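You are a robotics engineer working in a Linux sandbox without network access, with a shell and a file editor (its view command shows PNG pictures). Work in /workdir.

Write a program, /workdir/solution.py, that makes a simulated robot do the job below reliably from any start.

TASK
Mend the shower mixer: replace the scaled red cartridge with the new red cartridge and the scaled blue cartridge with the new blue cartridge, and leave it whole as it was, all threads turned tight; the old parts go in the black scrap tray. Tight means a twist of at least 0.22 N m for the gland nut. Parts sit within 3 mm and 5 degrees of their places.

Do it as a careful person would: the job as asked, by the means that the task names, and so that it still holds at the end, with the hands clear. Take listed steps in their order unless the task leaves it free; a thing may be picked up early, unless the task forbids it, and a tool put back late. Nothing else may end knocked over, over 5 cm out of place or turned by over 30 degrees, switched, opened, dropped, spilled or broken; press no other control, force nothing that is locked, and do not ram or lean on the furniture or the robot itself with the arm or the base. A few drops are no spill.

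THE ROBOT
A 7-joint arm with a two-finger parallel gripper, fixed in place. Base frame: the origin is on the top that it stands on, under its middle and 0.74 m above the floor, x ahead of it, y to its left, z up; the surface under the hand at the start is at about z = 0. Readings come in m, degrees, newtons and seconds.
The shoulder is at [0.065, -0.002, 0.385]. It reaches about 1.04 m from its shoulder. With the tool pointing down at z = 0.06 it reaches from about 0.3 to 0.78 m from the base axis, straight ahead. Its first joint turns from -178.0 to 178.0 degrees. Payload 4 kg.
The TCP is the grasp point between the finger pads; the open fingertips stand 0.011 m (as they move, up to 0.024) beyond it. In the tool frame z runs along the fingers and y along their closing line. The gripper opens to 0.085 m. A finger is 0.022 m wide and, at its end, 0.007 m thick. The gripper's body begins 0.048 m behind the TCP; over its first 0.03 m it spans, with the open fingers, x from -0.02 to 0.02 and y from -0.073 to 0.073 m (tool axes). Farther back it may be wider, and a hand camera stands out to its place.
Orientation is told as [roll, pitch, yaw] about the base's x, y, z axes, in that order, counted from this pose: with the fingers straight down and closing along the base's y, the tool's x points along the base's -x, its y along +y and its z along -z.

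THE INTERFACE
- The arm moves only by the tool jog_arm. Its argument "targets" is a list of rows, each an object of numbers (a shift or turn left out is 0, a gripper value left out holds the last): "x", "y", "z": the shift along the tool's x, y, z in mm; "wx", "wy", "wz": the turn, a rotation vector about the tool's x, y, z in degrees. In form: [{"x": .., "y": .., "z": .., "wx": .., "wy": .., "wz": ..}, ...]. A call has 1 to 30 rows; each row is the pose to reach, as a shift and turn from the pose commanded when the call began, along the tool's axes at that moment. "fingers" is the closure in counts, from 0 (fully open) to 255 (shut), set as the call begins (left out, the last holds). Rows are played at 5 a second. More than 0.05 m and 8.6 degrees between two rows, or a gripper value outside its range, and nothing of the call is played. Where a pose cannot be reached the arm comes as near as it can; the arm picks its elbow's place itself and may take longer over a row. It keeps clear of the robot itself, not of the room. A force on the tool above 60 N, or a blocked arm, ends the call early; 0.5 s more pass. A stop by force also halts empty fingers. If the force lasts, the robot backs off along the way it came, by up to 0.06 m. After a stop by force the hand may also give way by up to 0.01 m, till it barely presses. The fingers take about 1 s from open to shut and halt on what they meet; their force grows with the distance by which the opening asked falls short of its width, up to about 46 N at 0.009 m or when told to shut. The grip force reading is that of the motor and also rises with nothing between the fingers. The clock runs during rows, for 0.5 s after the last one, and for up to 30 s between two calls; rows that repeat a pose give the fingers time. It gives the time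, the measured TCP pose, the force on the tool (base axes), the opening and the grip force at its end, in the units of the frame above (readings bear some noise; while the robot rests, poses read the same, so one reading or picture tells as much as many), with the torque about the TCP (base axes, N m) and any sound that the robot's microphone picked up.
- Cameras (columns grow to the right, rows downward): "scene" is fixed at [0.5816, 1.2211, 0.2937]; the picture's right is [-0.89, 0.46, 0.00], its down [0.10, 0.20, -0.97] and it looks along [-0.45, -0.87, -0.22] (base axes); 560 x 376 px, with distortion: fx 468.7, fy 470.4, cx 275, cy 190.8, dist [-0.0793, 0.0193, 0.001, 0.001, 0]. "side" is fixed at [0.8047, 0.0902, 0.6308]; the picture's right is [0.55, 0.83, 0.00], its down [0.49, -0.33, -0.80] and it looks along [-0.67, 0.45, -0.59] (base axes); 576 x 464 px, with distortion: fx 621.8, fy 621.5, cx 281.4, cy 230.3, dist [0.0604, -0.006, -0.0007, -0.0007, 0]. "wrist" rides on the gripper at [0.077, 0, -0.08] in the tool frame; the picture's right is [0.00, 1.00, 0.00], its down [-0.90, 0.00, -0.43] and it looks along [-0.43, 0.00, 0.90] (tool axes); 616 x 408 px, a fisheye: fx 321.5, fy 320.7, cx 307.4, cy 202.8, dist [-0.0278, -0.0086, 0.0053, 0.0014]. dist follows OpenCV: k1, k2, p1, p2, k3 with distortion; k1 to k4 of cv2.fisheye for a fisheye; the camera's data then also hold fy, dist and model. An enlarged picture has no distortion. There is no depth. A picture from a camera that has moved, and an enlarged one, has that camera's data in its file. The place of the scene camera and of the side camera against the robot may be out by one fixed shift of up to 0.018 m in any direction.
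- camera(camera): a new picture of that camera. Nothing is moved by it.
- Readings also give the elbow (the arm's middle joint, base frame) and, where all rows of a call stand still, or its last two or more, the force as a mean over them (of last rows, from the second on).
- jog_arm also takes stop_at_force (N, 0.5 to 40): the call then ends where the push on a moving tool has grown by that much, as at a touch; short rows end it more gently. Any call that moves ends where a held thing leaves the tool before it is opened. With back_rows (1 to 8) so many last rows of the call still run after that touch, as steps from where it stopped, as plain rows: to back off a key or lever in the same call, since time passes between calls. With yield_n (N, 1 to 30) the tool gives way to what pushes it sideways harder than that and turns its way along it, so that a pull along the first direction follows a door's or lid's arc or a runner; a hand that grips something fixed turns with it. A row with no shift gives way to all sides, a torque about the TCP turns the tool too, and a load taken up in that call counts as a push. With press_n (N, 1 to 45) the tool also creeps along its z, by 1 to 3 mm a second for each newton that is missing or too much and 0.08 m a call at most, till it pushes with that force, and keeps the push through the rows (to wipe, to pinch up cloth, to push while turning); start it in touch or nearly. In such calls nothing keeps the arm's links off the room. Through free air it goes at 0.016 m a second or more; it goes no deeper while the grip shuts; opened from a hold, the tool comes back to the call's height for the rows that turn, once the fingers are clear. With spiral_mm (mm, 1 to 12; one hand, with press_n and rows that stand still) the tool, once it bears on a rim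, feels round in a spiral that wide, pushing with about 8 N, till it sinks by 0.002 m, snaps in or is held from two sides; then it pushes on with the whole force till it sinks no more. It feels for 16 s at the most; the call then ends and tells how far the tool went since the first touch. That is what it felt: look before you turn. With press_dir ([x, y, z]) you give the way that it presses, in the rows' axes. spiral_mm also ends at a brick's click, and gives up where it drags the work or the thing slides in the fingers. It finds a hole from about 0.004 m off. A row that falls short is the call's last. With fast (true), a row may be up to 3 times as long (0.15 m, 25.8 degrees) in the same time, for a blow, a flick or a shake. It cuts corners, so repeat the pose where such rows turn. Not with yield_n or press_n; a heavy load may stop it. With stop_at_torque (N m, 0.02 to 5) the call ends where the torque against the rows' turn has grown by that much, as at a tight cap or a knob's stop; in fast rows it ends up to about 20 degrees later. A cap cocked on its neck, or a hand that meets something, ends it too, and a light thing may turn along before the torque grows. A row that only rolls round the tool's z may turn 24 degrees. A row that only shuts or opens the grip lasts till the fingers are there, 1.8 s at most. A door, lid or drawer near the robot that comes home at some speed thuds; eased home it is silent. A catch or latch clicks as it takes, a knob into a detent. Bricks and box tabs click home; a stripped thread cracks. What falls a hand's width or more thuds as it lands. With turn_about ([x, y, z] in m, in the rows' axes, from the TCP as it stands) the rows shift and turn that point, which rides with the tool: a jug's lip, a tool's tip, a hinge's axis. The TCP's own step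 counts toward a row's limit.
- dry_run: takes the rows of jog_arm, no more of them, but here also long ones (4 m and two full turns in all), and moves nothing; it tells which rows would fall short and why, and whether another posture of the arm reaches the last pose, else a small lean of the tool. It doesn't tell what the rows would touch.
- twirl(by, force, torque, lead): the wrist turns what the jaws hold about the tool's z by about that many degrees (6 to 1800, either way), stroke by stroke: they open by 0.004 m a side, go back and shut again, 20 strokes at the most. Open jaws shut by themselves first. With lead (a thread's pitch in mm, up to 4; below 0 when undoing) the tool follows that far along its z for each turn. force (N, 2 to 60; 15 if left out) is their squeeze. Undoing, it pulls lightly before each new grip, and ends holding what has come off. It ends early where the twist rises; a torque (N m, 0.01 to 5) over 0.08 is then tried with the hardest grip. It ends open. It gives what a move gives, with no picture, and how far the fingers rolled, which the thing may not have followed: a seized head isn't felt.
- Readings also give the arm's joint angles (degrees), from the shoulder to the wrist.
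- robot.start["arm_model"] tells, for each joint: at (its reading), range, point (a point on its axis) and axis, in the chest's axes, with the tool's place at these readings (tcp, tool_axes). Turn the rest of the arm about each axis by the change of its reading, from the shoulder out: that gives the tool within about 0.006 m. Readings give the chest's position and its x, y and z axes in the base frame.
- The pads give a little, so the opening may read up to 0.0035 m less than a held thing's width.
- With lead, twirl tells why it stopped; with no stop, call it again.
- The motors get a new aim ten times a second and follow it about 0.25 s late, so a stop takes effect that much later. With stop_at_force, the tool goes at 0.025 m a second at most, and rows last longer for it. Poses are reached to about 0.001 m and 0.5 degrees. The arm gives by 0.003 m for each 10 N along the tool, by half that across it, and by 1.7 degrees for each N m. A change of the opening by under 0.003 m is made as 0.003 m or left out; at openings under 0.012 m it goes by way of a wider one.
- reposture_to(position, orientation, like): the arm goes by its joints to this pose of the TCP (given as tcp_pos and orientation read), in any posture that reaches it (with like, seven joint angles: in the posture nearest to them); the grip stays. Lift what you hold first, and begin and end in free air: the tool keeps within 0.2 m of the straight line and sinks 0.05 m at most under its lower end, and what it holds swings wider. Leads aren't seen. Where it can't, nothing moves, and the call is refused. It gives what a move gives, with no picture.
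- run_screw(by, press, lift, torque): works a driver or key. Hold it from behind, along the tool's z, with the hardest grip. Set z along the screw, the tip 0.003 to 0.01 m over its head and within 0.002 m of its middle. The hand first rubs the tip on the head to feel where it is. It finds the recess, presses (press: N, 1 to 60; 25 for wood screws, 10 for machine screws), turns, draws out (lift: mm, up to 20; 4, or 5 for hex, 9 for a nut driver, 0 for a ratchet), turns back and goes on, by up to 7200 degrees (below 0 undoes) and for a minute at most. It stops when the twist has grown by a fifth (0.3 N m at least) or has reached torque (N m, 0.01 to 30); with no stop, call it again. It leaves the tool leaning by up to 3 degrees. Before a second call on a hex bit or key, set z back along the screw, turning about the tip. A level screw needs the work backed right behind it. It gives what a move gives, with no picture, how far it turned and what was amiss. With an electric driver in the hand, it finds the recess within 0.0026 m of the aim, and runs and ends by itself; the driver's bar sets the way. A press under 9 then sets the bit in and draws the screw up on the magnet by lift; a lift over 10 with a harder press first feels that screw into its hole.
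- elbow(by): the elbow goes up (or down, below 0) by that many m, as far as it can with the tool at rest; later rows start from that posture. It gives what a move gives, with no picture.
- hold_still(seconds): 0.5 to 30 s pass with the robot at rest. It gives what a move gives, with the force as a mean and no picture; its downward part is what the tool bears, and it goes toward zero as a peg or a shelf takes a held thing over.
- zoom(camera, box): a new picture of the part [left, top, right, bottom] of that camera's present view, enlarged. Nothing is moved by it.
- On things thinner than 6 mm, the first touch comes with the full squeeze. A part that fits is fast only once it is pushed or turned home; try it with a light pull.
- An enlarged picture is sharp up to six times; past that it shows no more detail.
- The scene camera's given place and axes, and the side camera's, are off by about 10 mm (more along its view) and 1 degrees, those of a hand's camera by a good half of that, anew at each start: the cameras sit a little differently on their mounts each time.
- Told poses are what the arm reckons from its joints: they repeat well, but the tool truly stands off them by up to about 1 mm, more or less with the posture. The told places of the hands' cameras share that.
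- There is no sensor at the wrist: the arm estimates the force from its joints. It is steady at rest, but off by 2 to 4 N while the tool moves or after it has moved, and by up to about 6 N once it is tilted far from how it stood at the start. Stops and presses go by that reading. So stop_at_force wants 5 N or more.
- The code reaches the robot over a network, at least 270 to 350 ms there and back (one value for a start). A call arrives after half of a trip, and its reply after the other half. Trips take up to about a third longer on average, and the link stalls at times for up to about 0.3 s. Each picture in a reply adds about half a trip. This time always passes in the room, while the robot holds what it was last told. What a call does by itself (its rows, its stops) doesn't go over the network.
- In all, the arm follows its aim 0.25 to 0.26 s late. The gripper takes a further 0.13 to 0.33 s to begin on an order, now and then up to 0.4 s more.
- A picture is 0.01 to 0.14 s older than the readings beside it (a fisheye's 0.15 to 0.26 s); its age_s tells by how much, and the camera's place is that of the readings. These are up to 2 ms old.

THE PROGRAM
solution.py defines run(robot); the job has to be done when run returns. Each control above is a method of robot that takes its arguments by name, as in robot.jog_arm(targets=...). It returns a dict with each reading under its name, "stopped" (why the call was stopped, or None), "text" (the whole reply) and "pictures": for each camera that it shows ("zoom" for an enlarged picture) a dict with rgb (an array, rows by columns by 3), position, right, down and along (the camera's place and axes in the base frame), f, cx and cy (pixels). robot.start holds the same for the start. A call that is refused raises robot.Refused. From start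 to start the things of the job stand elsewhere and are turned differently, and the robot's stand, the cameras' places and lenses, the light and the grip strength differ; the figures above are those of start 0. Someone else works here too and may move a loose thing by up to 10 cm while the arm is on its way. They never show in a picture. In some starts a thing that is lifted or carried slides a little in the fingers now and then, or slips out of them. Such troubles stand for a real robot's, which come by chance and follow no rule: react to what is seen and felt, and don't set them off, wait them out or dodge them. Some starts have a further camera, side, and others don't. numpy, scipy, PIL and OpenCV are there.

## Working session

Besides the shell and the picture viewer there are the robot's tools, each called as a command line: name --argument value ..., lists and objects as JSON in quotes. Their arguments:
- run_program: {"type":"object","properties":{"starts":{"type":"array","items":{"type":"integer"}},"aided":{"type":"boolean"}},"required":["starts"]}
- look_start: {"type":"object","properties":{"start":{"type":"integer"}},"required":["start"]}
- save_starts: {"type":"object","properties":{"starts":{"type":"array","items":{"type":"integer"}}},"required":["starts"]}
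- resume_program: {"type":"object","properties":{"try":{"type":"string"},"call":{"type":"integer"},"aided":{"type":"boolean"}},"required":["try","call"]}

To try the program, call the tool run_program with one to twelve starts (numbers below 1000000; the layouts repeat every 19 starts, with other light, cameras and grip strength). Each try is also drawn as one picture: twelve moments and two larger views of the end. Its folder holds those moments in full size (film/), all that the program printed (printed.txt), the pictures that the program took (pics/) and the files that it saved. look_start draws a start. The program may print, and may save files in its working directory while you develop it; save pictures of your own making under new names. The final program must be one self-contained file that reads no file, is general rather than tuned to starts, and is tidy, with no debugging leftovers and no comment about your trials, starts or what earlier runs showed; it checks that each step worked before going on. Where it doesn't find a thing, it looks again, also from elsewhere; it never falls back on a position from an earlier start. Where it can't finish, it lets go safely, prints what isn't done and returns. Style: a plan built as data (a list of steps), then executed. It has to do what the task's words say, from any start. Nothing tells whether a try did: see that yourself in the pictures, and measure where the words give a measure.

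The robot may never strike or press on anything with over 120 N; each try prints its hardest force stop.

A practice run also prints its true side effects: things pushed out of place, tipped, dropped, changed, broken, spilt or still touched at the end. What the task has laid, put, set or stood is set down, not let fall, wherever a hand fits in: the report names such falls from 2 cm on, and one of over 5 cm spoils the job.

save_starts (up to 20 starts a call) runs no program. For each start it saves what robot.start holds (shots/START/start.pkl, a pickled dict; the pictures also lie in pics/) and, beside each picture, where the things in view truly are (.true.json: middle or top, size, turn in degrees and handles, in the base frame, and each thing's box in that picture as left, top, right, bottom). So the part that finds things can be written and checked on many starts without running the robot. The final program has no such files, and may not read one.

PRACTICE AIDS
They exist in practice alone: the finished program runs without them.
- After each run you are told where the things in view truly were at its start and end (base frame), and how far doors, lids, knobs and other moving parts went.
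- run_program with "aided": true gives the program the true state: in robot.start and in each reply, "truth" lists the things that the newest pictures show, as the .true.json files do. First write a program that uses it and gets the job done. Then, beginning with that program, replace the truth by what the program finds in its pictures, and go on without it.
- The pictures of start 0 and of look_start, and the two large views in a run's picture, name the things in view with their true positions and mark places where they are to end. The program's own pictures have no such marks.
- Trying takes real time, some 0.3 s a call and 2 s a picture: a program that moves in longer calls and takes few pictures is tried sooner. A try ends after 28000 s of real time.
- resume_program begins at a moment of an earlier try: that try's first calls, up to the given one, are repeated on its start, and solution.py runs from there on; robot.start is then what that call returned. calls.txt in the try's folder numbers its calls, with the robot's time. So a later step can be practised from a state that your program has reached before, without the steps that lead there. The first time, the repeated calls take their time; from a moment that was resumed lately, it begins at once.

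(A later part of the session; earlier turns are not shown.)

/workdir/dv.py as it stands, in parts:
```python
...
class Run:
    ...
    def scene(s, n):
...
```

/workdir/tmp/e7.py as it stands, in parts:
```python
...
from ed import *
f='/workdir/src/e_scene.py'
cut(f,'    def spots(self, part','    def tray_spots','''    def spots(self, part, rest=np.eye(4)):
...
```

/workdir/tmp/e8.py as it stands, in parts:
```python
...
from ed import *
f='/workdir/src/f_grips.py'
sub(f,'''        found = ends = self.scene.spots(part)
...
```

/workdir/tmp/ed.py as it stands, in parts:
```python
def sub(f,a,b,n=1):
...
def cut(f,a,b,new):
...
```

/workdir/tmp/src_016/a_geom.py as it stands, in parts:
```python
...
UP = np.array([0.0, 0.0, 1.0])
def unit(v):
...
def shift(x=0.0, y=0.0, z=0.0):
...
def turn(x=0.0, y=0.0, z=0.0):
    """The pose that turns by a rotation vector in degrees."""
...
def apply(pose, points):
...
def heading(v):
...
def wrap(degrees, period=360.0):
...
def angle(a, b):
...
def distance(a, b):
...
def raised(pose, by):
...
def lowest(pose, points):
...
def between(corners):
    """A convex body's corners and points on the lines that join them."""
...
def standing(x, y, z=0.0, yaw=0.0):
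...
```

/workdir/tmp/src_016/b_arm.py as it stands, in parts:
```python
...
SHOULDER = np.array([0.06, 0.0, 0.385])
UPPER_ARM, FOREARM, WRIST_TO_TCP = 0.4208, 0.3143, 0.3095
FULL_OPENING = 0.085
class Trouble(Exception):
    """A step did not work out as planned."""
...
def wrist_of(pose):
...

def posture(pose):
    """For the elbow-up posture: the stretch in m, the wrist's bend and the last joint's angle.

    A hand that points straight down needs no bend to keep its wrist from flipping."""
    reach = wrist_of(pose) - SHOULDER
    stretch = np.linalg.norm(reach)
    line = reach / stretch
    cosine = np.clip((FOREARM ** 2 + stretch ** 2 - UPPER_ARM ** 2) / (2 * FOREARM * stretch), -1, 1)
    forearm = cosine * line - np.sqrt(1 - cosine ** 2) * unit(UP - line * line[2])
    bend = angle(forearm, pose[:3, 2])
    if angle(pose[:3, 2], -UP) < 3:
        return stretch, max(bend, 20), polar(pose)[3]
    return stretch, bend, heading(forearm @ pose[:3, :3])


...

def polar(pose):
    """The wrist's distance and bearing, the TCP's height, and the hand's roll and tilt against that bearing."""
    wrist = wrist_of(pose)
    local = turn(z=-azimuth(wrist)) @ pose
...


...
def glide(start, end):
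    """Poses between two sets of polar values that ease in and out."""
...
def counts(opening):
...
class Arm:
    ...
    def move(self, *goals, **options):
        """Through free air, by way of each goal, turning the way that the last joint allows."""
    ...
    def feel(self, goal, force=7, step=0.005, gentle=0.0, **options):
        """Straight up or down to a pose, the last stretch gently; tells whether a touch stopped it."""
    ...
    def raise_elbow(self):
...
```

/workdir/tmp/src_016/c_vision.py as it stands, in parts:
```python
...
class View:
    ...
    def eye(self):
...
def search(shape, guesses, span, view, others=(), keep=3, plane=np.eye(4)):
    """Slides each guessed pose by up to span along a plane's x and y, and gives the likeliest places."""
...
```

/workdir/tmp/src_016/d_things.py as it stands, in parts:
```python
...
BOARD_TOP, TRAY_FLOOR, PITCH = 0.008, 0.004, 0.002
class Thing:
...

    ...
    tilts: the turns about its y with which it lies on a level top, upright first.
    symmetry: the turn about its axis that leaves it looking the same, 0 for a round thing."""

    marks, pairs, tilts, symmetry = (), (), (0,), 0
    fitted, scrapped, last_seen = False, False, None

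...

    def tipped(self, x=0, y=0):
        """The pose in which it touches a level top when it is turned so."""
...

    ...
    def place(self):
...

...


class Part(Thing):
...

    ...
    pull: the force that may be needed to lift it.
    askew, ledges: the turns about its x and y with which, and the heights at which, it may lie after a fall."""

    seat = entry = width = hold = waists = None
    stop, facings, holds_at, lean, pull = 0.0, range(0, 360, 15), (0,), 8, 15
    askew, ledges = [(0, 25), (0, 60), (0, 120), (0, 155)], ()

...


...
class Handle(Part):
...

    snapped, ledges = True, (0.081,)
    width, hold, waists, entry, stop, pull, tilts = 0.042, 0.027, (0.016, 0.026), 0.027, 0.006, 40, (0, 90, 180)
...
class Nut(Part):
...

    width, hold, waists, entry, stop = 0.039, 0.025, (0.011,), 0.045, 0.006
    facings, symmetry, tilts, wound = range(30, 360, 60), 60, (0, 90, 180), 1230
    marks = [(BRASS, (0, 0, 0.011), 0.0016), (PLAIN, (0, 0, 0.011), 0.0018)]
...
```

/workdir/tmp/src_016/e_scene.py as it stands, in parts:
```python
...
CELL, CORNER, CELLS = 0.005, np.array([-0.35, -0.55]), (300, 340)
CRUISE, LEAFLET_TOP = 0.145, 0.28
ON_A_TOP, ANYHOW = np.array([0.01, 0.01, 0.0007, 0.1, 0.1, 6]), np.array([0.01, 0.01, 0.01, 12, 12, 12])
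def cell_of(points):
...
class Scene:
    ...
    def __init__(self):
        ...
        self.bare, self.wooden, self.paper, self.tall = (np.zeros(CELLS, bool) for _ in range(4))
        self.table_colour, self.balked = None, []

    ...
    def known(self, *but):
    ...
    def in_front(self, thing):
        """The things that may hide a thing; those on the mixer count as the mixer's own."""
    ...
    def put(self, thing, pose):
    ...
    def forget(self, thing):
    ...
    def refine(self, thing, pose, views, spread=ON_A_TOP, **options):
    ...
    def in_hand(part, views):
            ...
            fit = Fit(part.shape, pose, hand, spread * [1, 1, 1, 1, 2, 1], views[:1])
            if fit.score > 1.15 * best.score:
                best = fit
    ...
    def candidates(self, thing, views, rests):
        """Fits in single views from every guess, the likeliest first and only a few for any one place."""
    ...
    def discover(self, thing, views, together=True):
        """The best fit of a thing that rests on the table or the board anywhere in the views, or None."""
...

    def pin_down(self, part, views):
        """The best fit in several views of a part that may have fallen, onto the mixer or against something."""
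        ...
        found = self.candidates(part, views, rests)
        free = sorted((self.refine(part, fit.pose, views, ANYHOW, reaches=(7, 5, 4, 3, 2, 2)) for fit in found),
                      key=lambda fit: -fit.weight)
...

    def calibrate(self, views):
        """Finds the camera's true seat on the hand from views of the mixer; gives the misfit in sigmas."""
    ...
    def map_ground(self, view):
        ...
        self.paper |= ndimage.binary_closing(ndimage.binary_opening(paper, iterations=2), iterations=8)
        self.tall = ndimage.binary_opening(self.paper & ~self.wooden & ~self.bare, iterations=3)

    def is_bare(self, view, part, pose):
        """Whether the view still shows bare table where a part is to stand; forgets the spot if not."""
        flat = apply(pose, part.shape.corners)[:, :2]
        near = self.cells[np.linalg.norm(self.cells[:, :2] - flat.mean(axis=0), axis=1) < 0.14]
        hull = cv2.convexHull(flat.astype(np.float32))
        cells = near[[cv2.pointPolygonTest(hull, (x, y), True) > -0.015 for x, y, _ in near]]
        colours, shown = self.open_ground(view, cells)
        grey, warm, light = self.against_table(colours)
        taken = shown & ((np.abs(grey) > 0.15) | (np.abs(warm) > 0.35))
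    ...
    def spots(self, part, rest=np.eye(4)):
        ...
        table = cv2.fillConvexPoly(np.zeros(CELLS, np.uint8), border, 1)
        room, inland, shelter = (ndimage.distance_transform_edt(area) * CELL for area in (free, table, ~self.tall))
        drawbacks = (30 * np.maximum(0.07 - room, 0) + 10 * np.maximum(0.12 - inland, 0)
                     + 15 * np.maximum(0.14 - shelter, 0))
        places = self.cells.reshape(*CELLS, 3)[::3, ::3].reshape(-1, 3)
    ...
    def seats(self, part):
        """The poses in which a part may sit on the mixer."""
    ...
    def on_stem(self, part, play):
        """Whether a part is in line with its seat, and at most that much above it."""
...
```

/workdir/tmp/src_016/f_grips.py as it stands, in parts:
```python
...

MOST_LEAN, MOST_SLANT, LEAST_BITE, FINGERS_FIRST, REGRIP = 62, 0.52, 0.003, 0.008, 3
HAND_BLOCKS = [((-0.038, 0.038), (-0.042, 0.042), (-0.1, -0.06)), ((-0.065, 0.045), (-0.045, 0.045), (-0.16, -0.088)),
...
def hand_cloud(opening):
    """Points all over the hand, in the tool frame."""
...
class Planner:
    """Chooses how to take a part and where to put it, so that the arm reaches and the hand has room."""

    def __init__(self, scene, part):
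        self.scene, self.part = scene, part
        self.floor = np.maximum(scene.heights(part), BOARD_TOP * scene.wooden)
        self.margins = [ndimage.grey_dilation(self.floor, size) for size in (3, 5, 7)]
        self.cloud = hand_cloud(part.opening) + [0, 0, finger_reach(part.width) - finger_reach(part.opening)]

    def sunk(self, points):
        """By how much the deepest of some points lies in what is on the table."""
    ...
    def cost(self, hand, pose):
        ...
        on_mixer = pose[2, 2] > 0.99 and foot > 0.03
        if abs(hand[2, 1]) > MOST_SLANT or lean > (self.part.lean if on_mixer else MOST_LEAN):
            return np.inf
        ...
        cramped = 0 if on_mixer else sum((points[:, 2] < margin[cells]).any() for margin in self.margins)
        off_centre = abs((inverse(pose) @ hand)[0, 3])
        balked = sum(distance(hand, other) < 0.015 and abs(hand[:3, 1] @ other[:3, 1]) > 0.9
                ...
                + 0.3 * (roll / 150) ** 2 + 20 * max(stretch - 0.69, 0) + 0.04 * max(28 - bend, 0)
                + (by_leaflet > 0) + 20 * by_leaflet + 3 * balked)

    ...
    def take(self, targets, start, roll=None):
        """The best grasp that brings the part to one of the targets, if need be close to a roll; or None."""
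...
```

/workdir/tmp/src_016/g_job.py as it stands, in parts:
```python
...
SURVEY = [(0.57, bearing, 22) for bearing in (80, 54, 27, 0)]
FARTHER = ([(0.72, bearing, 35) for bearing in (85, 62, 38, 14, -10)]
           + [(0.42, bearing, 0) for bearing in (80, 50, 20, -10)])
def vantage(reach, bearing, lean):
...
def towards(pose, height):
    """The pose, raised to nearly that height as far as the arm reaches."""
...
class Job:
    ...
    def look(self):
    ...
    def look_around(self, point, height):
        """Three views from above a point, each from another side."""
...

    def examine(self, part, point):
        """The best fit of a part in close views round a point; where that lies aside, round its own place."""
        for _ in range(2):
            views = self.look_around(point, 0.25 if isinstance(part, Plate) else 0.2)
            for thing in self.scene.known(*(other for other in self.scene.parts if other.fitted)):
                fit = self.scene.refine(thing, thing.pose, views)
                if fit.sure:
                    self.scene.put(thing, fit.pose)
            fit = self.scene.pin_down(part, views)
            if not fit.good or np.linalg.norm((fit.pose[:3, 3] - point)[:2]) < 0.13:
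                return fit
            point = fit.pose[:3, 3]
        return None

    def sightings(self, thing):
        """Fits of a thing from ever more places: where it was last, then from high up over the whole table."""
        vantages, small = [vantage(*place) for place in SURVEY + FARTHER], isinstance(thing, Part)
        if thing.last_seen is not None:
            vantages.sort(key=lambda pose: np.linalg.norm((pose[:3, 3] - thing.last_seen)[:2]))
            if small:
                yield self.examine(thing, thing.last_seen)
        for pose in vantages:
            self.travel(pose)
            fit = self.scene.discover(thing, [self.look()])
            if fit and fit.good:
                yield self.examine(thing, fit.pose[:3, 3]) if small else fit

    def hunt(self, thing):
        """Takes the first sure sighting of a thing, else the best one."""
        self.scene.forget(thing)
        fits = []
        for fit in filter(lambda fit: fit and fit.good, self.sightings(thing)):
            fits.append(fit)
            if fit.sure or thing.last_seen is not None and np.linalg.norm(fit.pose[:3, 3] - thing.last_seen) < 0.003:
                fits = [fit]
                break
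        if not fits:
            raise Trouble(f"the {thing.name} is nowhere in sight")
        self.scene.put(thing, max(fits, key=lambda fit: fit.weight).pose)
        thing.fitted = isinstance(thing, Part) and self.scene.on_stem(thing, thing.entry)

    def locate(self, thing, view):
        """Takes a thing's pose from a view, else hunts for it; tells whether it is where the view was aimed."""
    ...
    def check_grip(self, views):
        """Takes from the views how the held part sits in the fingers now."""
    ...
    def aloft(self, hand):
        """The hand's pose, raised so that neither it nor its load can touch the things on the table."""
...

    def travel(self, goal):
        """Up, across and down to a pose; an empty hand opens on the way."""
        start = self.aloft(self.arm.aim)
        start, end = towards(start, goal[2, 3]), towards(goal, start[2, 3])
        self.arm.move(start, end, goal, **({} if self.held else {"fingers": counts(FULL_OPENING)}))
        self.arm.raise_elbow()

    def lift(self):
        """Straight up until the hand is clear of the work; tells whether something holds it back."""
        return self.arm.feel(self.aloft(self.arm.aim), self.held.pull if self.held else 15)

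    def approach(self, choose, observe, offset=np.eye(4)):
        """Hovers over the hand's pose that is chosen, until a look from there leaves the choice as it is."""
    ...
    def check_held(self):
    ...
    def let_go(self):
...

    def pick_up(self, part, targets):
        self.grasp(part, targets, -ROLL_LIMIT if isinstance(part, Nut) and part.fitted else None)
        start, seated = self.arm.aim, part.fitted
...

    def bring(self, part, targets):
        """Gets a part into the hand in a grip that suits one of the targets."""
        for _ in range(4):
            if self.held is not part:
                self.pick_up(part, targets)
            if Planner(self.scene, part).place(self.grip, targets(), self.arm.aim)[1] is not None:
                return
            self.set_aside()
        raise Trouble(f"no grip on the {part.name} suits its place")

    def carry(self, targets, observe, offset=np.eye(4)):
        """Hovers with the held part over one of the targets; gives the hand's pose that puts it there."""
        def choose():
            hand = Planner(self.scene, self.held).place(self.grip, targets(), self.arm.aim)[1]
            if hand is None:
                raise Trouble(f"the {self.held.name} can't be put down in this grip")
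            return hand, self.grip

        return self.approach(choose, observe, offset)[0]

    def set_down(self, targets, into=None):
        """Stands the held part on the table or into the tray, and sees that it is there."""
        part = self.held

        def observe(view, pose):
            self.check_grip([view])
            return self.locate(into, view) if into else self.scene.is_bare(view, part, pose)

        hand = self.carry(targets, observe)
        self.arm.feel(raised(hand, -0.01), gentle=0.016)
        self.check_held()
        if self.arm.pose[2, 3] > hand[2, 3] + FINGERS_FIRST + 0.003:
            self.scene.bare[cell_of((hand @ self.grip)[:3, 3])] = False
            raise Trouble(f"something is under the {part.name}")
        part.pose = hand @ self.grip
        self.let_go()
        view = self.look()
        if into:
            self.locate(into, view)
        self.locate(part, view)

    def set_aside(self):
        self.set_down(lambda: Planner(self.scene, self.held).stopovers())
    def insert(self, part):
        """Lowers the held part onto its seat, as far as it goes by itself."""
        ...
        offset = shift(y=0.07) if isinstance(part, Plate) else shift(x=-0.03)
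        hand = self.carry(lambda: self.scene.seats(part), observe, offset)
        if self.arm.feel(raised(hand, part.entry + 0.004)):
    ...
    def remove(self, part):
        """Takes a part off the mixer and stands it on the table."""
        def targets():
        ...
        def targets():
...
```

```bash
cd /workdir; cat src/z_dev.py src/y_drop.py mock.py dv.py tmp/ed.py tmp/d2.py tmp/n6.py; ls; ls tries 2>/dev/null | tail -30
```

```text
import pickle as _pickle, time as _time, traceback as _tb
_S = {}
def _P(*a):
    with open('log.txt', 'a') as f: print(*a, file=f)
def _mm(v, n=1): return np.round(np.asarray(v) * 1000, n).tolist()
def _fmt(p): return f"{_mm(p[:3,3])} y{heading(p[:3,0] if abs(p[2,2])>.9 else p[:3,2]):.1f} t{angle(p[:3,2],UP):.1f}"
class _Rec:
    def __init__(s, robot):
        s._r = robot; s.start = robot.start; s.Refused = robot.Refused; s._f = open('rec.pkl', 'wb'); s._t = _time.time(); s.n = 0; s.t = 0; s.truth = []
        s._put('start', {}, robot.start)
    def _put(s, name, kw, r):
        d = dict(r); d.pop('arm_model', None)
        d['pictures'] = {k: {a: (b if a != 'rgb' else None) for a, b in p.items()} for k, p in r.get('pictures', {}).items()}
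        _pickle.dump((name, kw, d, _time.time() - s._t), s._f); s._f.flush()
        s.t = r.get('t', s.t)
        if name == 'camera': s.truth = r.get('truth', [])
        if r.get('heard'): _P('    heard', r['heard'])
    def __getattr__(s, name):
        def call(**kw):
            r = getattr(s._r, name)(**kw); s.n += 1; s._put(name, kw, r); s.last = r
            return r
        return call
def _wrap(cls, name, after):
    f = cls.__dict__[name]; static = isinstance(f, staticmethod); f = f.__func__ if static else f
    def g(*a, **k):
        t0 = _time.process_time(); before = None
        for x in a[:2]:
            if isinstance(x, Thing) and x.pose is not None: before = x.pose.copy()
        r = f(*a, **k); after(a, k, r, before, _time.process_time() - t0); return r
    setattr(cls, name, staticmethod(g) if static else g)
def _truth(thing, pose):
    key = {'mixer': 'shower', 'scrap tray': 'tray'}.get(thing.name, thing.name.replace(' handle', ' topped').replace('red gland', 'gland').replace('blue gland', 'gland'))
    mid = apply(pose, (0, 0, .004 if 'tray' in key else thing.shape.corners[:, 2].max() / 2))
    d = [mid - np.array(t.get('centre', t.get('top'))) for t in _S['r'].truth if key in t['name']]
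    return 'err ' + str(_mm(min(d, key=np.linalg.norm))) if d else ''
def _fit(tag):
    def after(a, k, r, before, dt):
        thing = [x for x in a[:2] if isinstance(x, Thing)][0]
        if r is None: return _P(f"    {tag} {thing.name}: none cpu{dt:.0f}")
        d = '' if before is None else f"d{_mm((r.pose - before)[:3, 3])} r{np.round(rotvec(r.pose @ inverse(before)), 1).tolist()}"
        _P(f"    {tag} #{_S['r'].n} {thing.name}: s{r.score:.2f} w{r.weight:.2f} n{r.count} {_fmt(r.pose)} {d} {_truth(thing, r.pose)} cpu{dt:.0f}")
    return after
for _n in ('track', 'discover', 'settle', 'in_hand', 'pin_down'): _wrap(Scene, _n, _fit(_n))
def _arm(tag):
    def after(a, k, r, before, dt):
        s = a[0]; q = s.reply
        _P(f"  {tag} #{_S['r'].n} {_mm(a[1][:3, 3]) if tag == 'feel' else np.round(a[1], 1)} -> {r} p{_mm(s.pose[:3,3])} roll{polar(s.pose)[3]:.0f} lean{angle(s.pose[:3,2],-UP):.1f} F{q['force']} Tz{s.twist} gap{s.gap}")
    return after
for _n in ('feel', 'roll'): _wrap(Arm, _n, _arm(_n))
_wrap(Arm, 'play', lambda a, k, r, b, dt: _P('  SPIRAL', a[0].reply['text'][:420].replace('\n', ' ')) if 'press_n' in k else _P('  STOP', a[0].reply['stopped']) if r and 'fast' in k else None)
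_wrap(Scene, 'calibrate', lambda a, k, r, b, dt: _P('    calibrate', r, np.round(untwist(a[0].mount.error) * [1e3, 1e3, 1e3, 1, 1, 1], 2).tolist(), _fmt(a[0].mixer.pose)))
_wrap(Scene, 'is_bare', lambda a, k, r, b, dt: _P('    bare', r, _fmt(a[3])))
def _looked(a, k, r, b, dt):
    _P(f"  look #{_S['r'].n} t{_S['r'].t} p{_mm(r.hand[:3,3],0)} roll{polar(r.hand)[3]:.0f} lean{angle(r.hand[:3,2],-UP):.0f}")
    st = _state(a[0]); st['maps'] = dict(table_colour=a[0].scene.table_colour)
    with open('looks.pkl', 'ab') as f: _pickle.dump(st, f)
_wrap(Job, 'look', _looked)
_wrap(Job, 'examine', lambda a, k, r, b, dt: _P('  EXAMINED', a[1].name, *([f's{r.score:.2f} w{r.weight:.2f} n{r.count}', _fmt(r.pose)] if r else ['NONE']), [{k: v for k, v in t.items() if k in ('centre', 'tilt', 'yaw')} for t in _S['r'].truth if a[1].name.split()[-1] in t['name'] and (a[1].name.replace(' handle', ' topped')[:8] in t['name'] or 'nut' in t['name'])]))
_wrap(Job, 'press_home', lambda a, k, r, b, dt: _P('  pressed', _mm(a[0].arm.pose[2, 3] - a[2][2, 3])))
_attempt, _recover = Job.attempt, Job.recover
def _state(job):
    s = job.scene
    return dict(mount=s.mount.error, maps={k: getattr(s, k) for k in ('bare', 'wooden', 'paper', 'tall', 'table_colour')}, held=job.held and job.held.name, grip=job.grip, aim=job.arm.aim, n=_S['r'].n,
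                things={t.name: {k: v for k, v in t.__dict__.items() if k in ('pose', 'fitted', 'scrapped', 'wound', 'last_seen')} for t in [s.mixer, s.tray] + s.parts})
def _attempt2(job, action, name):
    _P(f"== {action} {name} #{_S['r'].n} t{_S['r'].t} real{_time.time() - _S['r']._t:.0f}")
    _S['job'] = job
    _S.setdefault('states', []).append((action, name, copy.deepcopy(_state(job))))
    import gzip
    with gzip.open('states.pkl.gz', 'wb') as f: _pickle.dump(_S['states'], f)
    return _attempt(job, action, name)
Job.attempt = _attempt2
def print(*a, _p=print, **k):
    if 'file' not in k: _p('!!', *a, file=open('log.txt', 'a'))
    _p(*a, **k)
_run = run
def run(robot):
    _S.clear(); _S['r'] = _Rec(robot)
    try: _run(_S['r'])
    except Exception: _P(_tb.format_exc()); raise
    _P('END', _S['r'].t, round(_time.time() - _S['r']._t))


_play = Arm.play
def _play2(arm, poses, **k):
    job = _S.get('job'); rng = _S.setdefault('rng', np.random.default_rng(int(abs(_S['r'].start['pictures']['wrist']['rgb'].astype(int).sum()))))
    done = _S.setdefault('dropped', {})
    if job and job.held and k.get('fast') and len(poses) > 3 and np.linalg.norm((poses[-1] - arm.aim)[:2, 3]) > 0.05 and done.get(job.held.name, 0) < _MOST and rng.random() < _RATE:
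        done[job.held.name] = done.get(job.held.name, 0) + 1
        moving = [i for i, p in enumerate(poses) if np.linalg.norm((p - arm.aim)[:2, 3]) > 0.002]
        n = int(rng.integers(max(moving[0] - 1, 0), len(poses)))
        if n: _play(arm, poses[:n], **k)
        _P('  DROP', job.held.name, _fmt(arm.aim @ job.grip), 'in mixer frame', _mm(apply(inverse(job.scene.mixer.pose), (arm.aim @ job.grip)[:3, 3]), 0))
        _play(arm, poses[n:n + 3], fast=True, fingers=counts(arm.gap + 0.006))
        arm.grip(0)
        raise Trouble('dropped on purpose')
    return _play(arm, poses, **k)
Arm.play = _play2
_RATE, _MOST = 0.6, 1
import sys,json,types
from dev import *
def layout(s):
    T={}
    for f in glob.glob(f'shots/{s}/pics/*.true.json'):
        d=json.load(open(f))
        for t in (d if isinstance(d,list) else d.get('things',d)): T[t['name']]=t
    return T
import pickle
class Fake:
    class Refused(Exception): pass
    def __init__(s,n,drop=0,seed=0):
        s.rng=np.random.default_rng(seed); s.drop=drop
        st=pickle.load(open(f'shots/{n}/start.pkl','rb')); s.start=st; a=Arm(s); s.pose=a.pose.copy(); s.gap=.085; s.t=0; s.calls=0; s.pics=0
        T={}
        for k in (n,n+19,n+38):
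            if glob.glob(f'shots/{k}'): T.update(layout(k))
        s.T=T; s.w=w=Scene(); m=T['shower mixer body']; w.put(w.mixer,standing(*m['centre'][:2],0,m['yaw']))
        t=T['black scrap tray']; w.put(w.tray,standing(*t['top'][:2],0,t['yaw']))
        for c in ('new red cartridge','new blue cartridge'):
            t=T[c]; p=w.named(c)
            p.pose=standing(*t['centre'][:2],t['centre'][2]-.035) if t['tilt']<10 else standing(*t['centre'][:2],0,s.rng.uniform(0,360))@shift(-.035)@p.rests[1]
        for p in w.parts:
            if isinstance(p,Nut): p.wound=1090; p.pose=p.pose@turn(z=s.rng.uniform(0,60))
        s.held=None; s.q7=st['joint angles'][6]; s.tz=0; s.fz=0; s.worst=[9,9,0]; s.dl=s.q7+wrap(polar(s.pose)[3]-s.q7)
    def reply(s,stopped=None,heard=''):
        R=s.pose[:3,:3]@np.diag([-1.,1,-1])
        return dict(tcp_pos=s.pose[:3,3].round(4),orientation=Rotation.from_matrix(R).as_euler('xyz',degrees=True).round(1),finger_gap=s.gap,grasp_force=45*bool(s.held),force=[0,0,s.fz],torque=[0,0,s.tz],stopped=stopped,text='left the tool' if stopped=='slipped' else '',heard=heard,**{'joint angles':[0]*6+[s.q7]})
    def hold_still(s,seconds): return s.reply()
    def elbow(s,by): return s.reply()
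    def support(s,p):
        seat=s.w.mixer.pose@p.seat
        if np.linalg.norm((seat-p.pose)[:2,3])<.003: return seat[2,3]+(p.stop if isinstance(p,Nut) else 0),True
        if (np.abs(apply(inverse(s.w.tray.pose),p.place)[:2])<.05).all(): return .004,False
        return 0,False
    def jog_arm(s,targets,fingers=None,fast=False,stop_at_force=None,stop_at_torque=None,**k):
        s.calls+=1; s.t+=.9; assert 1<=len(targets)<=30; heard=''
        if fingers is not None:
            want=.085*(1-fingers/255)
            if want>s.gap: 
                if s.held:
                    p=s.held; z,seat=s.support(p); h=lowest(p.pose,p.shape.corners)-z
                    if h>.002: print('   released',p.name,'from',round(h,4))
                    p.fitted=seat
                s.held=None; s.gap=want
            elif not s.held:
                s.gap=want
                for p in s.w.parts:
                    c=apply(inverse(s.pose)@p.pose,[(x,0,z) for x in p.holds_at for z in np.linspace(0,p.shape.corners[:,2].max(),80)])
                    if want<p.width and ((np.abs(c[:,0])<.011)&(np.abs(c[:,1])<.005)&(c[:,2]<finger_reach(p.width))&(c[:,2]>-.012)).sum()>=4:
                        if not s.held or p.width>s.held.width: s.held=p
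                if s.held: s.gap=s.held.width; s.g=inverse(s.pose)@s.held.pose
            if targets==[{}]: s.t+=.7
        start=getattr(s,'cmd',s.pose); prev=start
        for r in targets:
            P=start@shift(*[r.get(a,0)/1000 for a in 'xyz'])@turn(*[r.get(a,0) for a in('wx','wy','wz')])
            d=untwist(inverse(prev)@P); rot=np.linalg.norm(d[3:]); pure=np.linalg.norm(d[3:5])<.01
            assert np.linalg.norm(d[:3])<(.15 if fast else .05) and rot<(25.8 if fast else 24 if pure else 8.6),(d,fast)
            s.t+=max(.2,np.linalg.norm(d[:3])/.025 if stop_at_force else 0); prev=P
            st,b,ro=posture(P); s.dl+=wrap(polar(P)[3]-s.dl)
            if s.calls>3 and (st>.7305 or abs(ro)>165): print('   FAR',round(st,4),round(ro),np.round(P[:3,3],3),round(angle(P[:3,2],-UP)),[x.name for x in __import__('traceback').extract_stack()][-7:-2])
            if s.calls>3:
                s.worst=[min(s.worst[0],round(.735-st,3)),min(s.worst[1],round(b)),max(s.worst[2],round(abs(ro)),round(abs(s.dl)))]
            s.q7=s.dl+wrap(ro-s.dl); s.pose=s.cmd=P; s.fz=0
            p=s.held
            if p:
                p.pose=P@s.g
                if isinstance(p,Nut) and p.fitted and (p.wound>0 or d[5]>1):
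                    p.wound+=d[5]; s.tz=max(0,p.wound-1087)*.09
                    if stop_at_torque and d[5]>0 and s.tz>stop_at_torque: 
                        back=p.wound-1085; p.wound=1085; s.pose=s.cmd=P@turn(z=-back); s.tz=0; return s.reply('torque')
                    continue
                z,seat=s.support(p); h=lowest(p.pose,p.shape.corners)-z
                if h>.004: p.fitted=False
                if h<0:
                    s.pose=raised(P,-h); p.pose=s.pose@s.g; s.fz=-h*2400
                    if isinstance(p,Handle) and seat and s.fz>20: heard='snap'
                    if stop_at_force and s.fz>stop_at_force: s.cmd=s.pose; return s.reply('force')
                if fast and s.rng.random()<s.drop*(1+6*isinstance(p,Plate)*p.upright):
                    rest=p.rests[s.rng.integers(len(p.rests))] if not isinstance(p,Plate) else p.rests[2]
                    while True:
                        q=p.place[:2]+s.rng.normal(0,.1,2)
                        if all(np.linalg.norm(q-o.place[:2])>(.16 if o is s.w.mixer or isinstance(o,(Plate,Tray)) or isinstance(p,Plate) else .08) for o in s.w.known(p)) and .3<radius(q)<.8 and -15<azimuth(q)<88: break
                    p.pose=standing(*q,0,s.rng.uniform(0,360))@rest; s.held=None; s.gap=0; print('   DROP',p.name,fmt(p.pose),round(radius(q),2),round(azimuth(q))); return s.reply('slipped')
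            if fast:
                pts=apply(P,hand_cloud(s.gap)[::5]) 
                if pts[:,2].min()<.125 and abs(d[0])+abs(d[1])>.01 and np.linalg.norm((P-start)[:2,3])>.02: print('   low',round(pts[:,2].min(),3))
        return s.reply(heard=heard)
class F:
    good=True; sure=True; score=1; weight=1; count=100
    def __init__(s,p): s.pose=p.copy()
def play(n,drop=0,seed=0):
    r=Fake(n,drop,seed); w=r.w
    def look(j):
        r.pics+=1; r.t+=.6
        if j.held: j.held.pose=j.arm.pose@j.grip
        return types.SimpleNamespace(hand=j.arm.pose)
    Job.look=look; Job.look_closer=lambda j,v,*a:[v]
    def true(t):
        p=w.named(t.name).pose
        return F(p)
    Scene.track=lambda s,t,v:true(t); Scene.discover=lambda s,t,v,**k:true(t); Scene.pin_down=lambda s,t,v:true(t); Scene.refine=lambda s,t,p,v:true(t); Scene.settle=lambda s,t,v:true(t) if w.named(t.name).fitted else types.SimpleNamespace(good=False,sure=False,score=0,weight=0,pose=t.seat); Scene.in_hand=lambda s,t,v:F(t.pose)
    Scene.calibrate=lambda s,v:0; Scene.learn_table=lambda s,v:0; Scene.is_bare=lambda *a:True
    def mg(s,v):
        c=s.cells.reshape(*CELLS,3); m=w.mixer.pose; l=apply(inverse(m),c); s.bare=(l[...,1]>-.2)&(l[...,1]<.2)&(np.abs(l[...,0])<.5)
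        L=r.T.get('mixer leaflet')
        if L: s.tall=np.linalg.norm(c[...,:2]-L['centre'][:2],axis=2)<.12; s.bare&=~s.tall
    Scene.map_ground=mg
    sd=Job.set_down
    def set_down(j,*a,**k):
        p=j.held; sd(j,*a,**k)
        if V or not p.upright: print('     down',p.name,fmt(p.pose),'lean',round(angle(j.arm.aim[:3,2],-UP)))
    Job.set_down=set_down
    t0=time.time(); run(r); Job.set_down=sd
    print(n,'t',round(r.t),'calls',r.calls,'pics',r.pics,'cpu',round(time.time()-t0),'worst',r.worst,[p.name for p in w.parts if p.fitted!=(not p.name.startswith('scaled'))])
V=False
Scene.either_way=None
if __name__=='__main__':
    V='v' in sys.argv[1]; drop=float(sys.argv[2])
    for n in sys.argv[3:]: play(int(n)%19,drop,int(n))
from dev import *
import os
class Run:
    """Lazy access to the views and scene states of a recorded try."""
    def __init__(s, name):
        s.dir = name if os.path.isdir(name) else glob.glob(f'runs/*{name}')[-1]
        s.R = rec.load(s.dir); s.L = {l['n']: l for l in looks(s.dir)}
    def scene(s, n):
        k = max(k for k in s.L if k <= n); sc = restore(copy.deepcopy(s.L[k]))
        sts = [st for _, _, st in states(s.dir) if st['n'] <= n]
        for m, v in sts[-1]['maps'].items():
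            if m != 'table_colour': setattr(sc, m, v)
        return sc
    def view(s, n, mount):
        a = Arm.__new__(Arm); a.heard = ''
        for k in range(n, -1, -1):
            if 'tcp_pos' in s.R[k][2]: a.read(s.R[k][2]); break
        r = s.R[n][2]; rec.fill(r); p = r['pictures'].get('zoom') or r['pictures']['wrist']
        v = View(p, a.pose.copy(), a.gap, mount); v.truth = r.get('truth', []); v.file = p['file']
        return v
def crop(v, im, things, scale, pad=40):
    px = v.project(np.vstack([apply(t.pose, t.shape.corners) for t in things]))
    lo = np.maximum(px.min(0) - pad, 0).astype(int) * scale; hi = (px.max(0) + pad).astype(int) * scale
    return im[lo[1]:hi[1], lo[0]:hi[0]]
def panel(v, sc, thing, scale=4, pad=25):
    raw = cv2.resize(v.rgb[:, :, ::-1].astype(np.uint8), None, fx=scale, fy=scale, interpolation=cv2.INTER_CUBIC)
    im = raw.copy(); o = Outline(v, sc.shape_of(thing), thing.pose, thing.pose, sc.in_front(thing))
    if len(o):
        m, s = o.match(2)
        for p, mm, ss in zip(o.pixels, m, s):
            q = (p + .5) * scale - .5
            cv2.circle(im, (int(q[0]*16), int(q[1]*16)), 24, (0,255,0) if ss>.5 and abs(mm)<1 else (0,255,255) if ss>.5 else (0,0,255), -1, cv2.LINE_AA, 4)
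    return np.vstack([crop(v, x, [thing], scale, pad) for x in (raw, im)])
def row(ims, path='tmp/m.png'):
    h = max(i.shape[0] for i in ims)
    out = np.hstack([np.pad(i, ((0, h - i.shape[0]), (0, 6), (0, 0))) for i in ims])
    if path: cv2.imwrite(path, out)
    return out
def sub(f,a,b,n=1):
    s=open(f).read(); assert s.count(a)>=1,(f,a); open(f,'w').write(s.replace(a,b) if n==0 else s.replace(a,b,n))
def cut(f,a,b,new):
    s=open(f).read(); i=s.index(a); j=s.index(b,i) if b else len(s); open(f,'w').write(s[:i]+new+s[j:])
import sys; sys.path.insert(0,'.')
from dv import *
def case(name,part,ns):
    r=Run(name); sc=r.scene(ns[-1]); p=sc.named(part); sc.forget(p)
    vs=[r.view(n,sc.mount) for n in ns]; t0=time.time()
    f=sc.pin_down(p,vs); p.pose=f.pose; t1=time.time()
    mid=apply(f.pose,(0,0,p.shape.corners[:,2].max()/2)); key=part.replace(' handle',' topped').replace('red gland','gland').replace('blue gland','gland')
    T=[t for v in vs for t in v.truth if key in t['name']]; t=min(T,key=lambda t:np.linalg.norm(mid-t['centre'])) if T else None
    print(name,part,ns,f's{f.score:.2f} w{f.weight:.2f} n{f.count}',fmt(f.pose),'err',t and np.round((mid-t['centre'])*1000,1),t and t['tilt'],f'cpu{t1-t0:.0f}',flush=True)
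    return r,sc,p,vs
if __name__=='__main__':
    for a in [('015_start197','cover plate',(269,272,275)),('015_start197','cover plate',(277,280,283)),('015_start206','new red cartridge',(112,114,117)),('015_start206','new red cartridge',(120,123,126)),('015_start206','new red cartridge',(145,148,151)),
          ('015_start198','blue gland nut',(233,236,239)),('015_start198','blue gland nut',(241,244,247)),('015_start198','red handle',(335,337,340)),('015_start204','cover plate',(272,275,278)),('015_start192','red gland nut',(128,130,133))]: case(*a)
# random fallen poses in recorded real scenes: can the planner get the part to its seat / an upright spot?
import sys; sys.path.insert(0,'/workdir')
from dev import *
rng=np.random.default_rng(int(sys.argv[1])); runs=sorted(glob.glob('runs/015_*')); t00=time.time()
def load(run):
    S=states(run); st=[s for a,n,s in S if a=='scrap'][0]; sc=restore(st)
    sc.bare=ndimage.binary_opening(sc.bare,np.ones((9,9))); return sc
while time.time()-t00<float(sys.argv[2]):
    run=runs[rng.integers(len(runs))]; sc=load(run)
    name=sys.argv[3:][rng.integers(len(sys.argv[3:]))]; p=sc.named(name); k=rng.integers(1,len(p.rests)) if 'plate' not in name else 2
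    H=ndimage.grey_dilation(sc.heights(p),3); origin=[p.place,sc.mixer.place][rng.integers(2)]
    while True:
        pose=standing(*(origin[:2]+rng.normal(0,.08,2)),0,rng.uniform(0,360))@p.rests[k]
        c=cell_of(apply(pose,between(p.shape.corners[::4] if 'plate' not in name else p.shape.corners)))
        if (ndimage.binary_fill_holes(H>0)[c]==0).all() and ndimage.binary_fill_holes(sc.bare|(H>0))[c].all() and not sc.wooden[c].any(): break
    p.pose=pose; p.fitted=False; log=f"{run[-3:]} {name} k{k} r{radius(p.place):.2f} yaw{wrap(heading(pose[:3,1])-90-azimuth(p.place)):.0f}:"; t0=time.time(); start=vantage(.5,45,0); ok=False
    for i in range(5):
        P=Planner(sc,p); c=P.take(sc.seats(p),start)
        if c: ok=True; log+=' seat'; break
        c=P.take(P.stopovers(),start)
        if not c: log+=' NO-TAKE %d'%len(list(P.grasps(p.pose))); break
        p.pose=raised(p.pose,.15); P=Planner(sc,p); h=P.place(c[1],P.stopovers(),c[0])[1]
        if h is None: log+=' NO-PLACE'; break
        p.pose=h@c[1]; log+=f" [{angle(c[0][:3,2],-UP):.0f}>{angle(h[:3,2],-UP):.0f} t{angle(p.pose[:3,2],UP):.0f} r{radius(p.place):.2f}]"
    print('ok  ' if ok else 'FAIL',log,f'{time.time()-t0:.0f}s',flush=True)
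bench.py
build.sh
dev.py
dims.py
dv.py
lib0.py
mock.py
mont.py
pics
rec.py
runs
shots
solution.py
src
start0
t1.py
t2.py
t3.py
t4.py
tmp
```

```bash
cd /workdir; cp -r src tmp/src_before17; cat dev.py | head -60; cat > tmp/e17.py <<'EOF'
import sys; sys.path.insert(0,'tmp')
from ed import *
B,D,E,F,G='src/b_arm.py','src/d_things.py','src/e_scene.py','src/f_grips.py','src/g_job.py'
# ---- arm
cut(B,'def posture(pose):','def polar(pose):','''def forearm_of(pose):
    """The way from the elbow to the wrist in the elbow-up posture."""
    reach = wrist_of(pose) - SHOULDER
    stretch = np.linalg.norm(reach)
    line = reach / stretch
    cosine = np.clip((FOREARM ** 2 + stretch ** 2 - UPPER_ARM ** 2) / (2 * FOREARM * stretch), -1, 1)
    return cosine * line - np.sqrt(1 - cosine ** 2) * unit(UP - line * line[2])


def posture(pose):
    """For the elbow-up posture: the stretch in m, the wrist's bend and the last joint's angle.

    A hand that points straight down needs no bend to keep its wrist from flipping."""
    stretch, forearm = np.linalg.norm(wrist_of(pose) - SHOULDER), forearm_of(pose)
    bend = angle(forearm, pose[:3, 2])
    if angle(pose[:3, 2], -UP) < 3:
        return stretch, max(bend, 20), polar(pose)[3]
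    return stretch, bend, heading(forearm @ pose[:3, :3])


def reachable(pose):
    stretch, bend, roll = posture(pose)
    if not (0.265 < stretch < 0.729 and 14 < bend < 110 and abs(roll) < 155):
        return False
    reach, bearing, _, plain_roll = polar(pose)[:4]
    return reach > 0.24 and -45 < bearing < 93 and abs(wrap(roll - plain_roll)) < 75


''')
# ---- things
sub(D,'''    symmetry: the turn about its axis that leaves it looking the same, 0 for a round thing."""
''','''    symmetry: the turn about its axis that leaves it looking the same, 0 for a round thing.
    patience: from how many more places it may be looked for."""
''')
sub(D,'fitted, scrapped, last_seen = False, False, None','fitted, scrapped, last_seen, patience = False, False, None, 40')
sub(D,'''after a fall."""''','''after a fall.
    dangles: the tilts with which it may hang on the tip of a stem."""''')
sub(D,'askew, ledges = [(0, 25), (0, 60), (0, 120), (0, 155)], ()','askew, ledges, dangles = [(0, 25), (0, 60), (0, 120), (0, 155)], (), ()')
sub(D,'snapped, ledges = True, (0.081,)','snapped, ledges, dangles = True, (0.081,), (15, 35)')
sub(D,'0.039, 0.025, (0.011,), 0.045, 0.006','0.039, 0.025, (0.011, 0.016), 0.045, 0.006')
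sub(D,'facings, symmetry, tilts, wound = range(30, 360, 60), 60, (0, 90, 180), 1230','facings, symmetry, tilts, dangles, wound = range(30, 360, 60), 60, (0, 90, 180), (15, 35, 55, 165), 1230')
# ---- scene
sub(E,'self.table_colour, self.balked = None, []','self.shelter, self.table_colour, self.balked = np.ones(CELLS), None, []')
sub(E,'if fit.score > 1.15 * best.score:','if fit.score > 1.15 * best.score and fit.count >= 50:')
sub(E,'''        self.tall = ndimage.binary_opening(self.paper & ~self.wooden & ~self.bare, iterations=3)
''','''        self.tall = ndimage.binary_opening(self.paper & ~self.wooden & ~self.bare, iterations=3)
        if self.tall.any():
            self.shelter = ndimage.distance_transform_edt(~self.tall) * CELL

    def brush(self, hand):
        """How deep the hand or the forearm comes into the room that the upright leaflet needs."""
        wrist = wrist_of(hand)
        limb = np.vstack([np.linspace(apply(hand, (0, 0, -0.1)), wrist, 6), wrist - 0.1 * forearm_of(hand)])
        return max(0, np.minimum(0.085 - self.shelter[cell_of(limb)], LEAFLET_TOP + 0.075 - limb[:, 2]).max())
''')
sub(E,'''        room, inland, shelter = (ndimage.distance_transform_edt(area) * CELL for area in (free, table, ~self.tall))
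''','''        room, inland = (ndimage.distance_transform_edt(area) * CELL for area in (free, table))
''')
sub(E,'np.maximum(0.14 - shelter, 0)','np.maximum(0.14 - self.shelter, 0)')
cut(E,'    def pin_down(self, part, views):','        free = sorted(','''    def dangling(self, part, views):
        """Fits of a part that hangs askew on the tip of a stem, the likeliest first."""
        tips = [apply(stem.pose, (0, 0, 0.07)) for stem in self.parts if stem.fitted and isinstance(stem, Cartridge)]
        fits = []
        for tip, tilt, view in itertools.product(tips, part.dangles, views):
            guesses = [standing(*tip, yaw) @ turn(y=tilt) @ turn(z=spin) @ shift(z=-0.017)
                       for yaw in range(0, 360, 20) for spin in range(0, max(part.symmetry, 1), 30)]
            fits += [self.refine(part, pose, [view], ANYHOW)
                     for pose in search(part.shape, guesses, 0.012, view, self.in_front(part), keep=1)]
        return sorted(fits, key=lambda fit: -fit.weight)

    def pin_down(self, part, views):
        """The best fit in several views of a part that may have fallen, onto the mixer or against something."""
        tops = (0, BOARD_TOP) + part.ledges
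        rests = [raised(rest, top) for rest in part.rests for top in tops] + [part.tipped(*by) for by in part.askew]
        found = self.candidates(part, views, rests) + self.dangling(part, views)[:6]
''')
# ---- grips
sub(F,'MOST_LEAN, MOST_SLANT, LEAST_BITE, FINGERS_FIRST, REGRIP = 62, 0.52, 0.003, 0.008, 3','MOST_LEAN, MOST_SLANT, LEAST_BITE, FINGERS_FIRST, REGRIP = 62, 0.52, 0.003, 0.007, 3')
sub(F,'''    """Chooses how to take a part and where to put it, so that the arm reaches and the hand has room."""

    def __init__(self, scene, part):
        self.scene, self.part = scene, part
''','''    """Chooses how to take a part and where to put it, so that the arm reaches and the hand has room.

    A lenient one has wider limits, for a part that sits in the fingers a little otherwise than planned."""

    def __init__(self, scene, part, lenient=False):
        self.scene, self.part, self.lenient = scene, part, lenient
''')
cut(F,'        if abs(hand[2, 1]) > MOST_SLANT or lean >','        off_centre =','''        most_lean = self.part.lean if on_mixer else MOST_LEAN + 8 * self.lenient
        if abs(hand[2, 1]) > MOST_SLANT + 0.05 * self.lenient or lean > most_lean:
            return np.inf
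        if not reachable(hand) or not reachable(raised(hand, CRUISE - foot)):
            return np.inf
        points = apply(hand, self.cloud)
        early = 0 if on_mixer else np.clip(foot + 0.001 - points[:, 2].min(), 0, FINGERS_FIRST * (1 + self.lenient))
        points[:, 2] += early
        if self.sunk(points) > 0:
            return np.inf
        cells = cell_of(points)
        stretch, bend, roll = posture(hand)
        by_leaflet = np.mean(self.scene.tall[cells] & (points[:, 2] < LEAFLET_TOP))
        cramped = 0 if on_mixer else sum((points[:, 2] < margin[cells]).any() for margin in self.margins)
''')
sub(F,'+ (by_leaflet > 0) + 20 * by_leaflet + 3 * balked)','+ (by_leaflet > 0) + 20 * by_leaflet + 200 * (self.scene.brush(hand) + early) + 3 * balked)')
# ---- job
cut(G,'    def examine(self, part, point):','    def locate(self, thing, view):','''    def examine(self, part, point):
        """The best fit of a part in close views round a point; where that lies aside, round its own place."""
        for _ in range(2):
            views = self.look_around(point, 0.25 if isinstance(part, Plate) else 0.2)
            for thing in self.scene.known(*(other for other in self.scene.parts if other.fitted)):
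                fit = self.scene.refine(thing, thing.pose, views)
                if fit.sure:
                    self.scene.put(thing, fit.pose)
            fit = self.scene.pin_down(part, views)
            if not self.scene.credits(fit) or np.linalg.norm((fit.pose[:3, 3] - point)[:2]) < 0.13:
                return fit
            point = fit.pose[:3, 3]
        return None

    def sightings(self, thing):
        """Fits of a thing, or None, from ever more places: where it was last, then from high up over the table."""
        vantages, small, tried = [vantage(*place) for place in SURVEY + FARTHER], isinstance(thing, Part), []
        if thing.last_seen is not None:
            vantages.sort(key=lambda pose: np.linalg.norm((pose[:3, 3] - thing.last_seen)[:2]))
            if small:
                yield self.examine(thing, thing.last_seen)
        for pose in vantages:
            self.travel(pose)
            fit = self.scene.discover(thing, [self.look()])
            if small and self.scene.credits(fit):
                fresh = all(distance(fit.pose, other) > 0.03 for other in tried)
                tried.append(fit.pose)
                yield self.examine(thing, fit.pose[:3, 3]) if fresh else None
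            else:
                yield fit

    def hunt(self, thing):
        """Takes the first clear sighting of a thing, else the best one."""
        self.scene.forget(thing)
        best = None
        for fit in itertools.islice(self.sightings(thing), thing.patience):
            thing.patience -= 1
            if self.scene.credits(fit):
                clear = fit.sure and (fit.weight > 0.75 or not isinstance(thing, Part))
                again = thing.last_seen is not None and np.linalg.norm(fit.pose[:3, 3] - thing.last_seen) < 0.003
                if clear or again or best is None or fit.weight > best.weight:
                    best = fit
                if clear or again:
                    break
        if best is None:
            raise Trouble(f"the {thing.name} is nowhere in sight")
        self.scene.put(thing, best.pose)
        thing.fitted = isinstance(thing, Part) and self.scene.on_stem(thing, thing.entry)

''')
sub(E,'''    def calibrate(self, views):''','''    def credits(self, fit):
        """Whether there is a good fit, and not one of the drawings on the leaflet."""
        return bool(fit and fit.good and not self.tall[cell_of(fit.pose[:3, 3])])

    def calibrate(self, views):''')
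cut(G,'    def travel(self, goal):','    def lift(self):','''    def travel(self, goal):
        """Up, across and down to a pose, over the leaflet if it is in the way; an empty hand opens meanwhile."""
        start = self.aloft(self.arm.aim)
        start, end = towards(start, goal[2, 3]), towards(goal, start[2, 3])
        depths = [self.scene.brush(pose) for pose in [start] + glide(polar(start), polar(end))]
        if max(depths) > max(depths[0], depths[-1]) + 0.01:
            start, end = (towards(pose, LEAFLET_TOP + 0.11) for pose in (start, end))
        self.arm.move(start, end, goal, **({} if self.held else {"fingers": counts(FULL_OPENING)}))
        self.arm.raise_elbow()

''')
sub(G,'''    def pick_up(self, part, targets):
''','''    def make_room(self, part):
        """Moves the nearest loose neighbour away where the fingers have no room round a part."""
        def is_free(thing):
            return Planner(self.scene, thing).take(None, self.arm.aim) is not None

        def gap(other):
            return np.linalg.norm(apply(other.pose, between(other.shape.corners[::3])) - middle, axis=1).min()

        if not (part.fitted or is_free(part)):
            middle = apply(part.pose, part.shape.corners.mean(axis=0))
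            loose = [other for other in self.scene.known(part, self.scene.mixer, self.scene.tray)
                     if not (other.fitted or other.scrapped) and gap(other) < 0.09 and is_free(other)]
            if loose:
                self.remove(min(loose, key=gap))

    def pick_up(self, part, targets):
        self.make_room(part)
''')
cut(G,'    def bring(self, part, targets):','    def set_aside(self):','''    def bring(self, part, targets):
        """Gets a part into the hand in a grip that suits one of the targets."""
        for _ in range(4):
            if self.held is not part:
                self.pick_up(part, targets)
            if Planner(self.scene, part, lenient=True).place(self.grip, targets(), self.arm.aim)[1] is not None:
                return
            self.set_aside()
        raise Trouble(f"no grip on the {part.name} suits its place")

    def carry(self, targets, observe, offset=np.eye(4), swings=(0,)):
        """Hovers with the held part over one of the targets; gives the hand's pose and the part's for it.

        Where it can't get there level, it may arrive swung by one of the swings, to settle as it is let go."""
        def choose():
            places = targets()
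            for swing, lenient in itertools.product(swings, (False, True)):
                grip = turn(y=swing) @ self.grip
                hand = Planner(self.scene, self.held, lenient).place(grip, places, self.arm.aim)[1]
                if hand is not None:
                    return hand, grip
            raise Trouble(f"the {self.held.name} can't be put down in this grip")

        hand, grip = self.approach(choose, observe, offset)
        return hand, hand @ grip

    def set_down(self, targets, into=None):
        """Stands the held part on the table or into the tray, and sees that it is there."""
        part = self.held

        def observe(view, pose):
            self.check_grip([view])
            return self.locate(into, view) if into else self.scene.is_bare(view, part, pose)

        hand, pose = self.carry(targets, observe, swings=(0, -6, 6, -12, 12, -20, 20))
        foot = min(lowest(hand, hand_cloud(part.width)), lowest(hand @ self.grip, part.shape.corners))
        touch = raised(hand, lowest(pose, part.shape.corners) - foot)
        self.arm.feel(raised(touch, -0.01), gentle=0.016)
        self.check_held()
        if self.arm.pose[2, 3] > touch[2, 3] + 0.011:
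            self.scene.bare[cell_of(pose[:3, 3])] = False
            raise Trouble(f"something is under the {part.name}")
        part.pose = pose
        self.let_go()
        view = self.look()
        if into:
            self.locate(into, view)
        self.locate(part, view)

''')
sub(G,'hand = self.carry(lambda: self.scene.seats(part), observe, offset)','hand, _ = self.carry(lambda: self.scene.seats(part), observe, offset)')
EOF
python3 tmp/e17.py && ./build.sh
```

```text
import numpy as np,time,glob,sys
exec(''.join(open(f).read() for f in sorted(glob.glob('src/[a-h]_*.py'))),globals())
import rec; np.set_printoptions(suppress=True,linewidth=160)
def views(run,mount):
    R=rec.load(run); a=Arm.__new__(Arm); a.heard=""; out=[]; truth=[]
    for n,kw,r,t in R:
        if 'tcp_pos' in r: a.read(r)
        for c,p in r['pictures'].items():
            if c in('wrist','zoom'):
                rec.fill(r); v=View(p,a.pose.copy(),a.gap,mount); v.file=p['file']
                if c=='wrist': truth=r.get('truth',[])
                v.truth=truth; v.zoom=c=='zoom'; out.append(v)
    return out
def draw(v,items,scale=2,fits=()):
    im=cv2.resize(v.rgb[:,:,::-1].astype(np.uint8),None,fx=scale,fy=scale,interpolation=cv2.INTER_CUBIC)
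    cs,_=cv2.findContours(v.clear.astype(np.uint8),cv2.RETR_LIST,cv2.CHAIN_APPROX_NONE)
    cv2.drawContours(im,[(c*scale).astype(np.int32) for c in cs],-1,(255,0,255),1)
    for t in items:
        o=Outline(v,t.shape,t.pose,t.pose,[x for x in items if x is not t and not isinstance(x,Tray)])
        if len(o)==0: continue
        m,s=o.match(2)
        for p,mm,ss in zip(o.pixels,m,s):
            q=(p+.5)*scale-.5
            cv2.circle(im,(int(q[0]*16),int(q[1]*16)),12,(0,255,0) if ss>.5 and abs(mm)<1 else (0,255,255) if ss>.5 else (0,0,255),-1,cv2.LINE_AA,4)
    return im
def groundmap(sc):
    im=np.zeros(CELLS+(3,),np.uint8); im[sc.paper]=(160,160,160); im[sc.wooden]=(40,60,90); im[sc.bare]=(60,160,60); im[sc.tall]=(255,255,255)
    for t in sc.known():
        for s in t.shape.solids:
            i,j=cell_of(apply(t.pose,s.corners)); cv2.fillConvexPoly(im,cv2.convexHull(np.c_[j,i].astype(np.int32)),(0,140,255))
    return im[::-1,::-1].copy()
def tr(truth,name):
    for t in truth:
        if name in t['name']: return t
def fmt(p): return f"{np.round(p[:3,3]*1000,1)} yaw {heading(p[:3,0] if p[2,2]>.9 else p[:3,2]):.1f} tilt {angle(p[:3,2],UP):.1f}"
import gzip,pickle
def restore(st):
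    sc=Scene(); sc.mount.error=st['mount']
    for k,v in st['maps'].items(): setattr(sc,k,v)
    for n,d in st['things'].items(): sc.named(n).__dict__.update(d)
    return sc
def looks(run):
    out=[]
    with open(run+'/looks.pkl','rb') as f:
        while True:
            try: out.append(pickle.load(f))
            except EOFError: return out
def states(run): return pickle.load(gzip.open(run+'/states.pkl.gz'))
1937 solution.py
```

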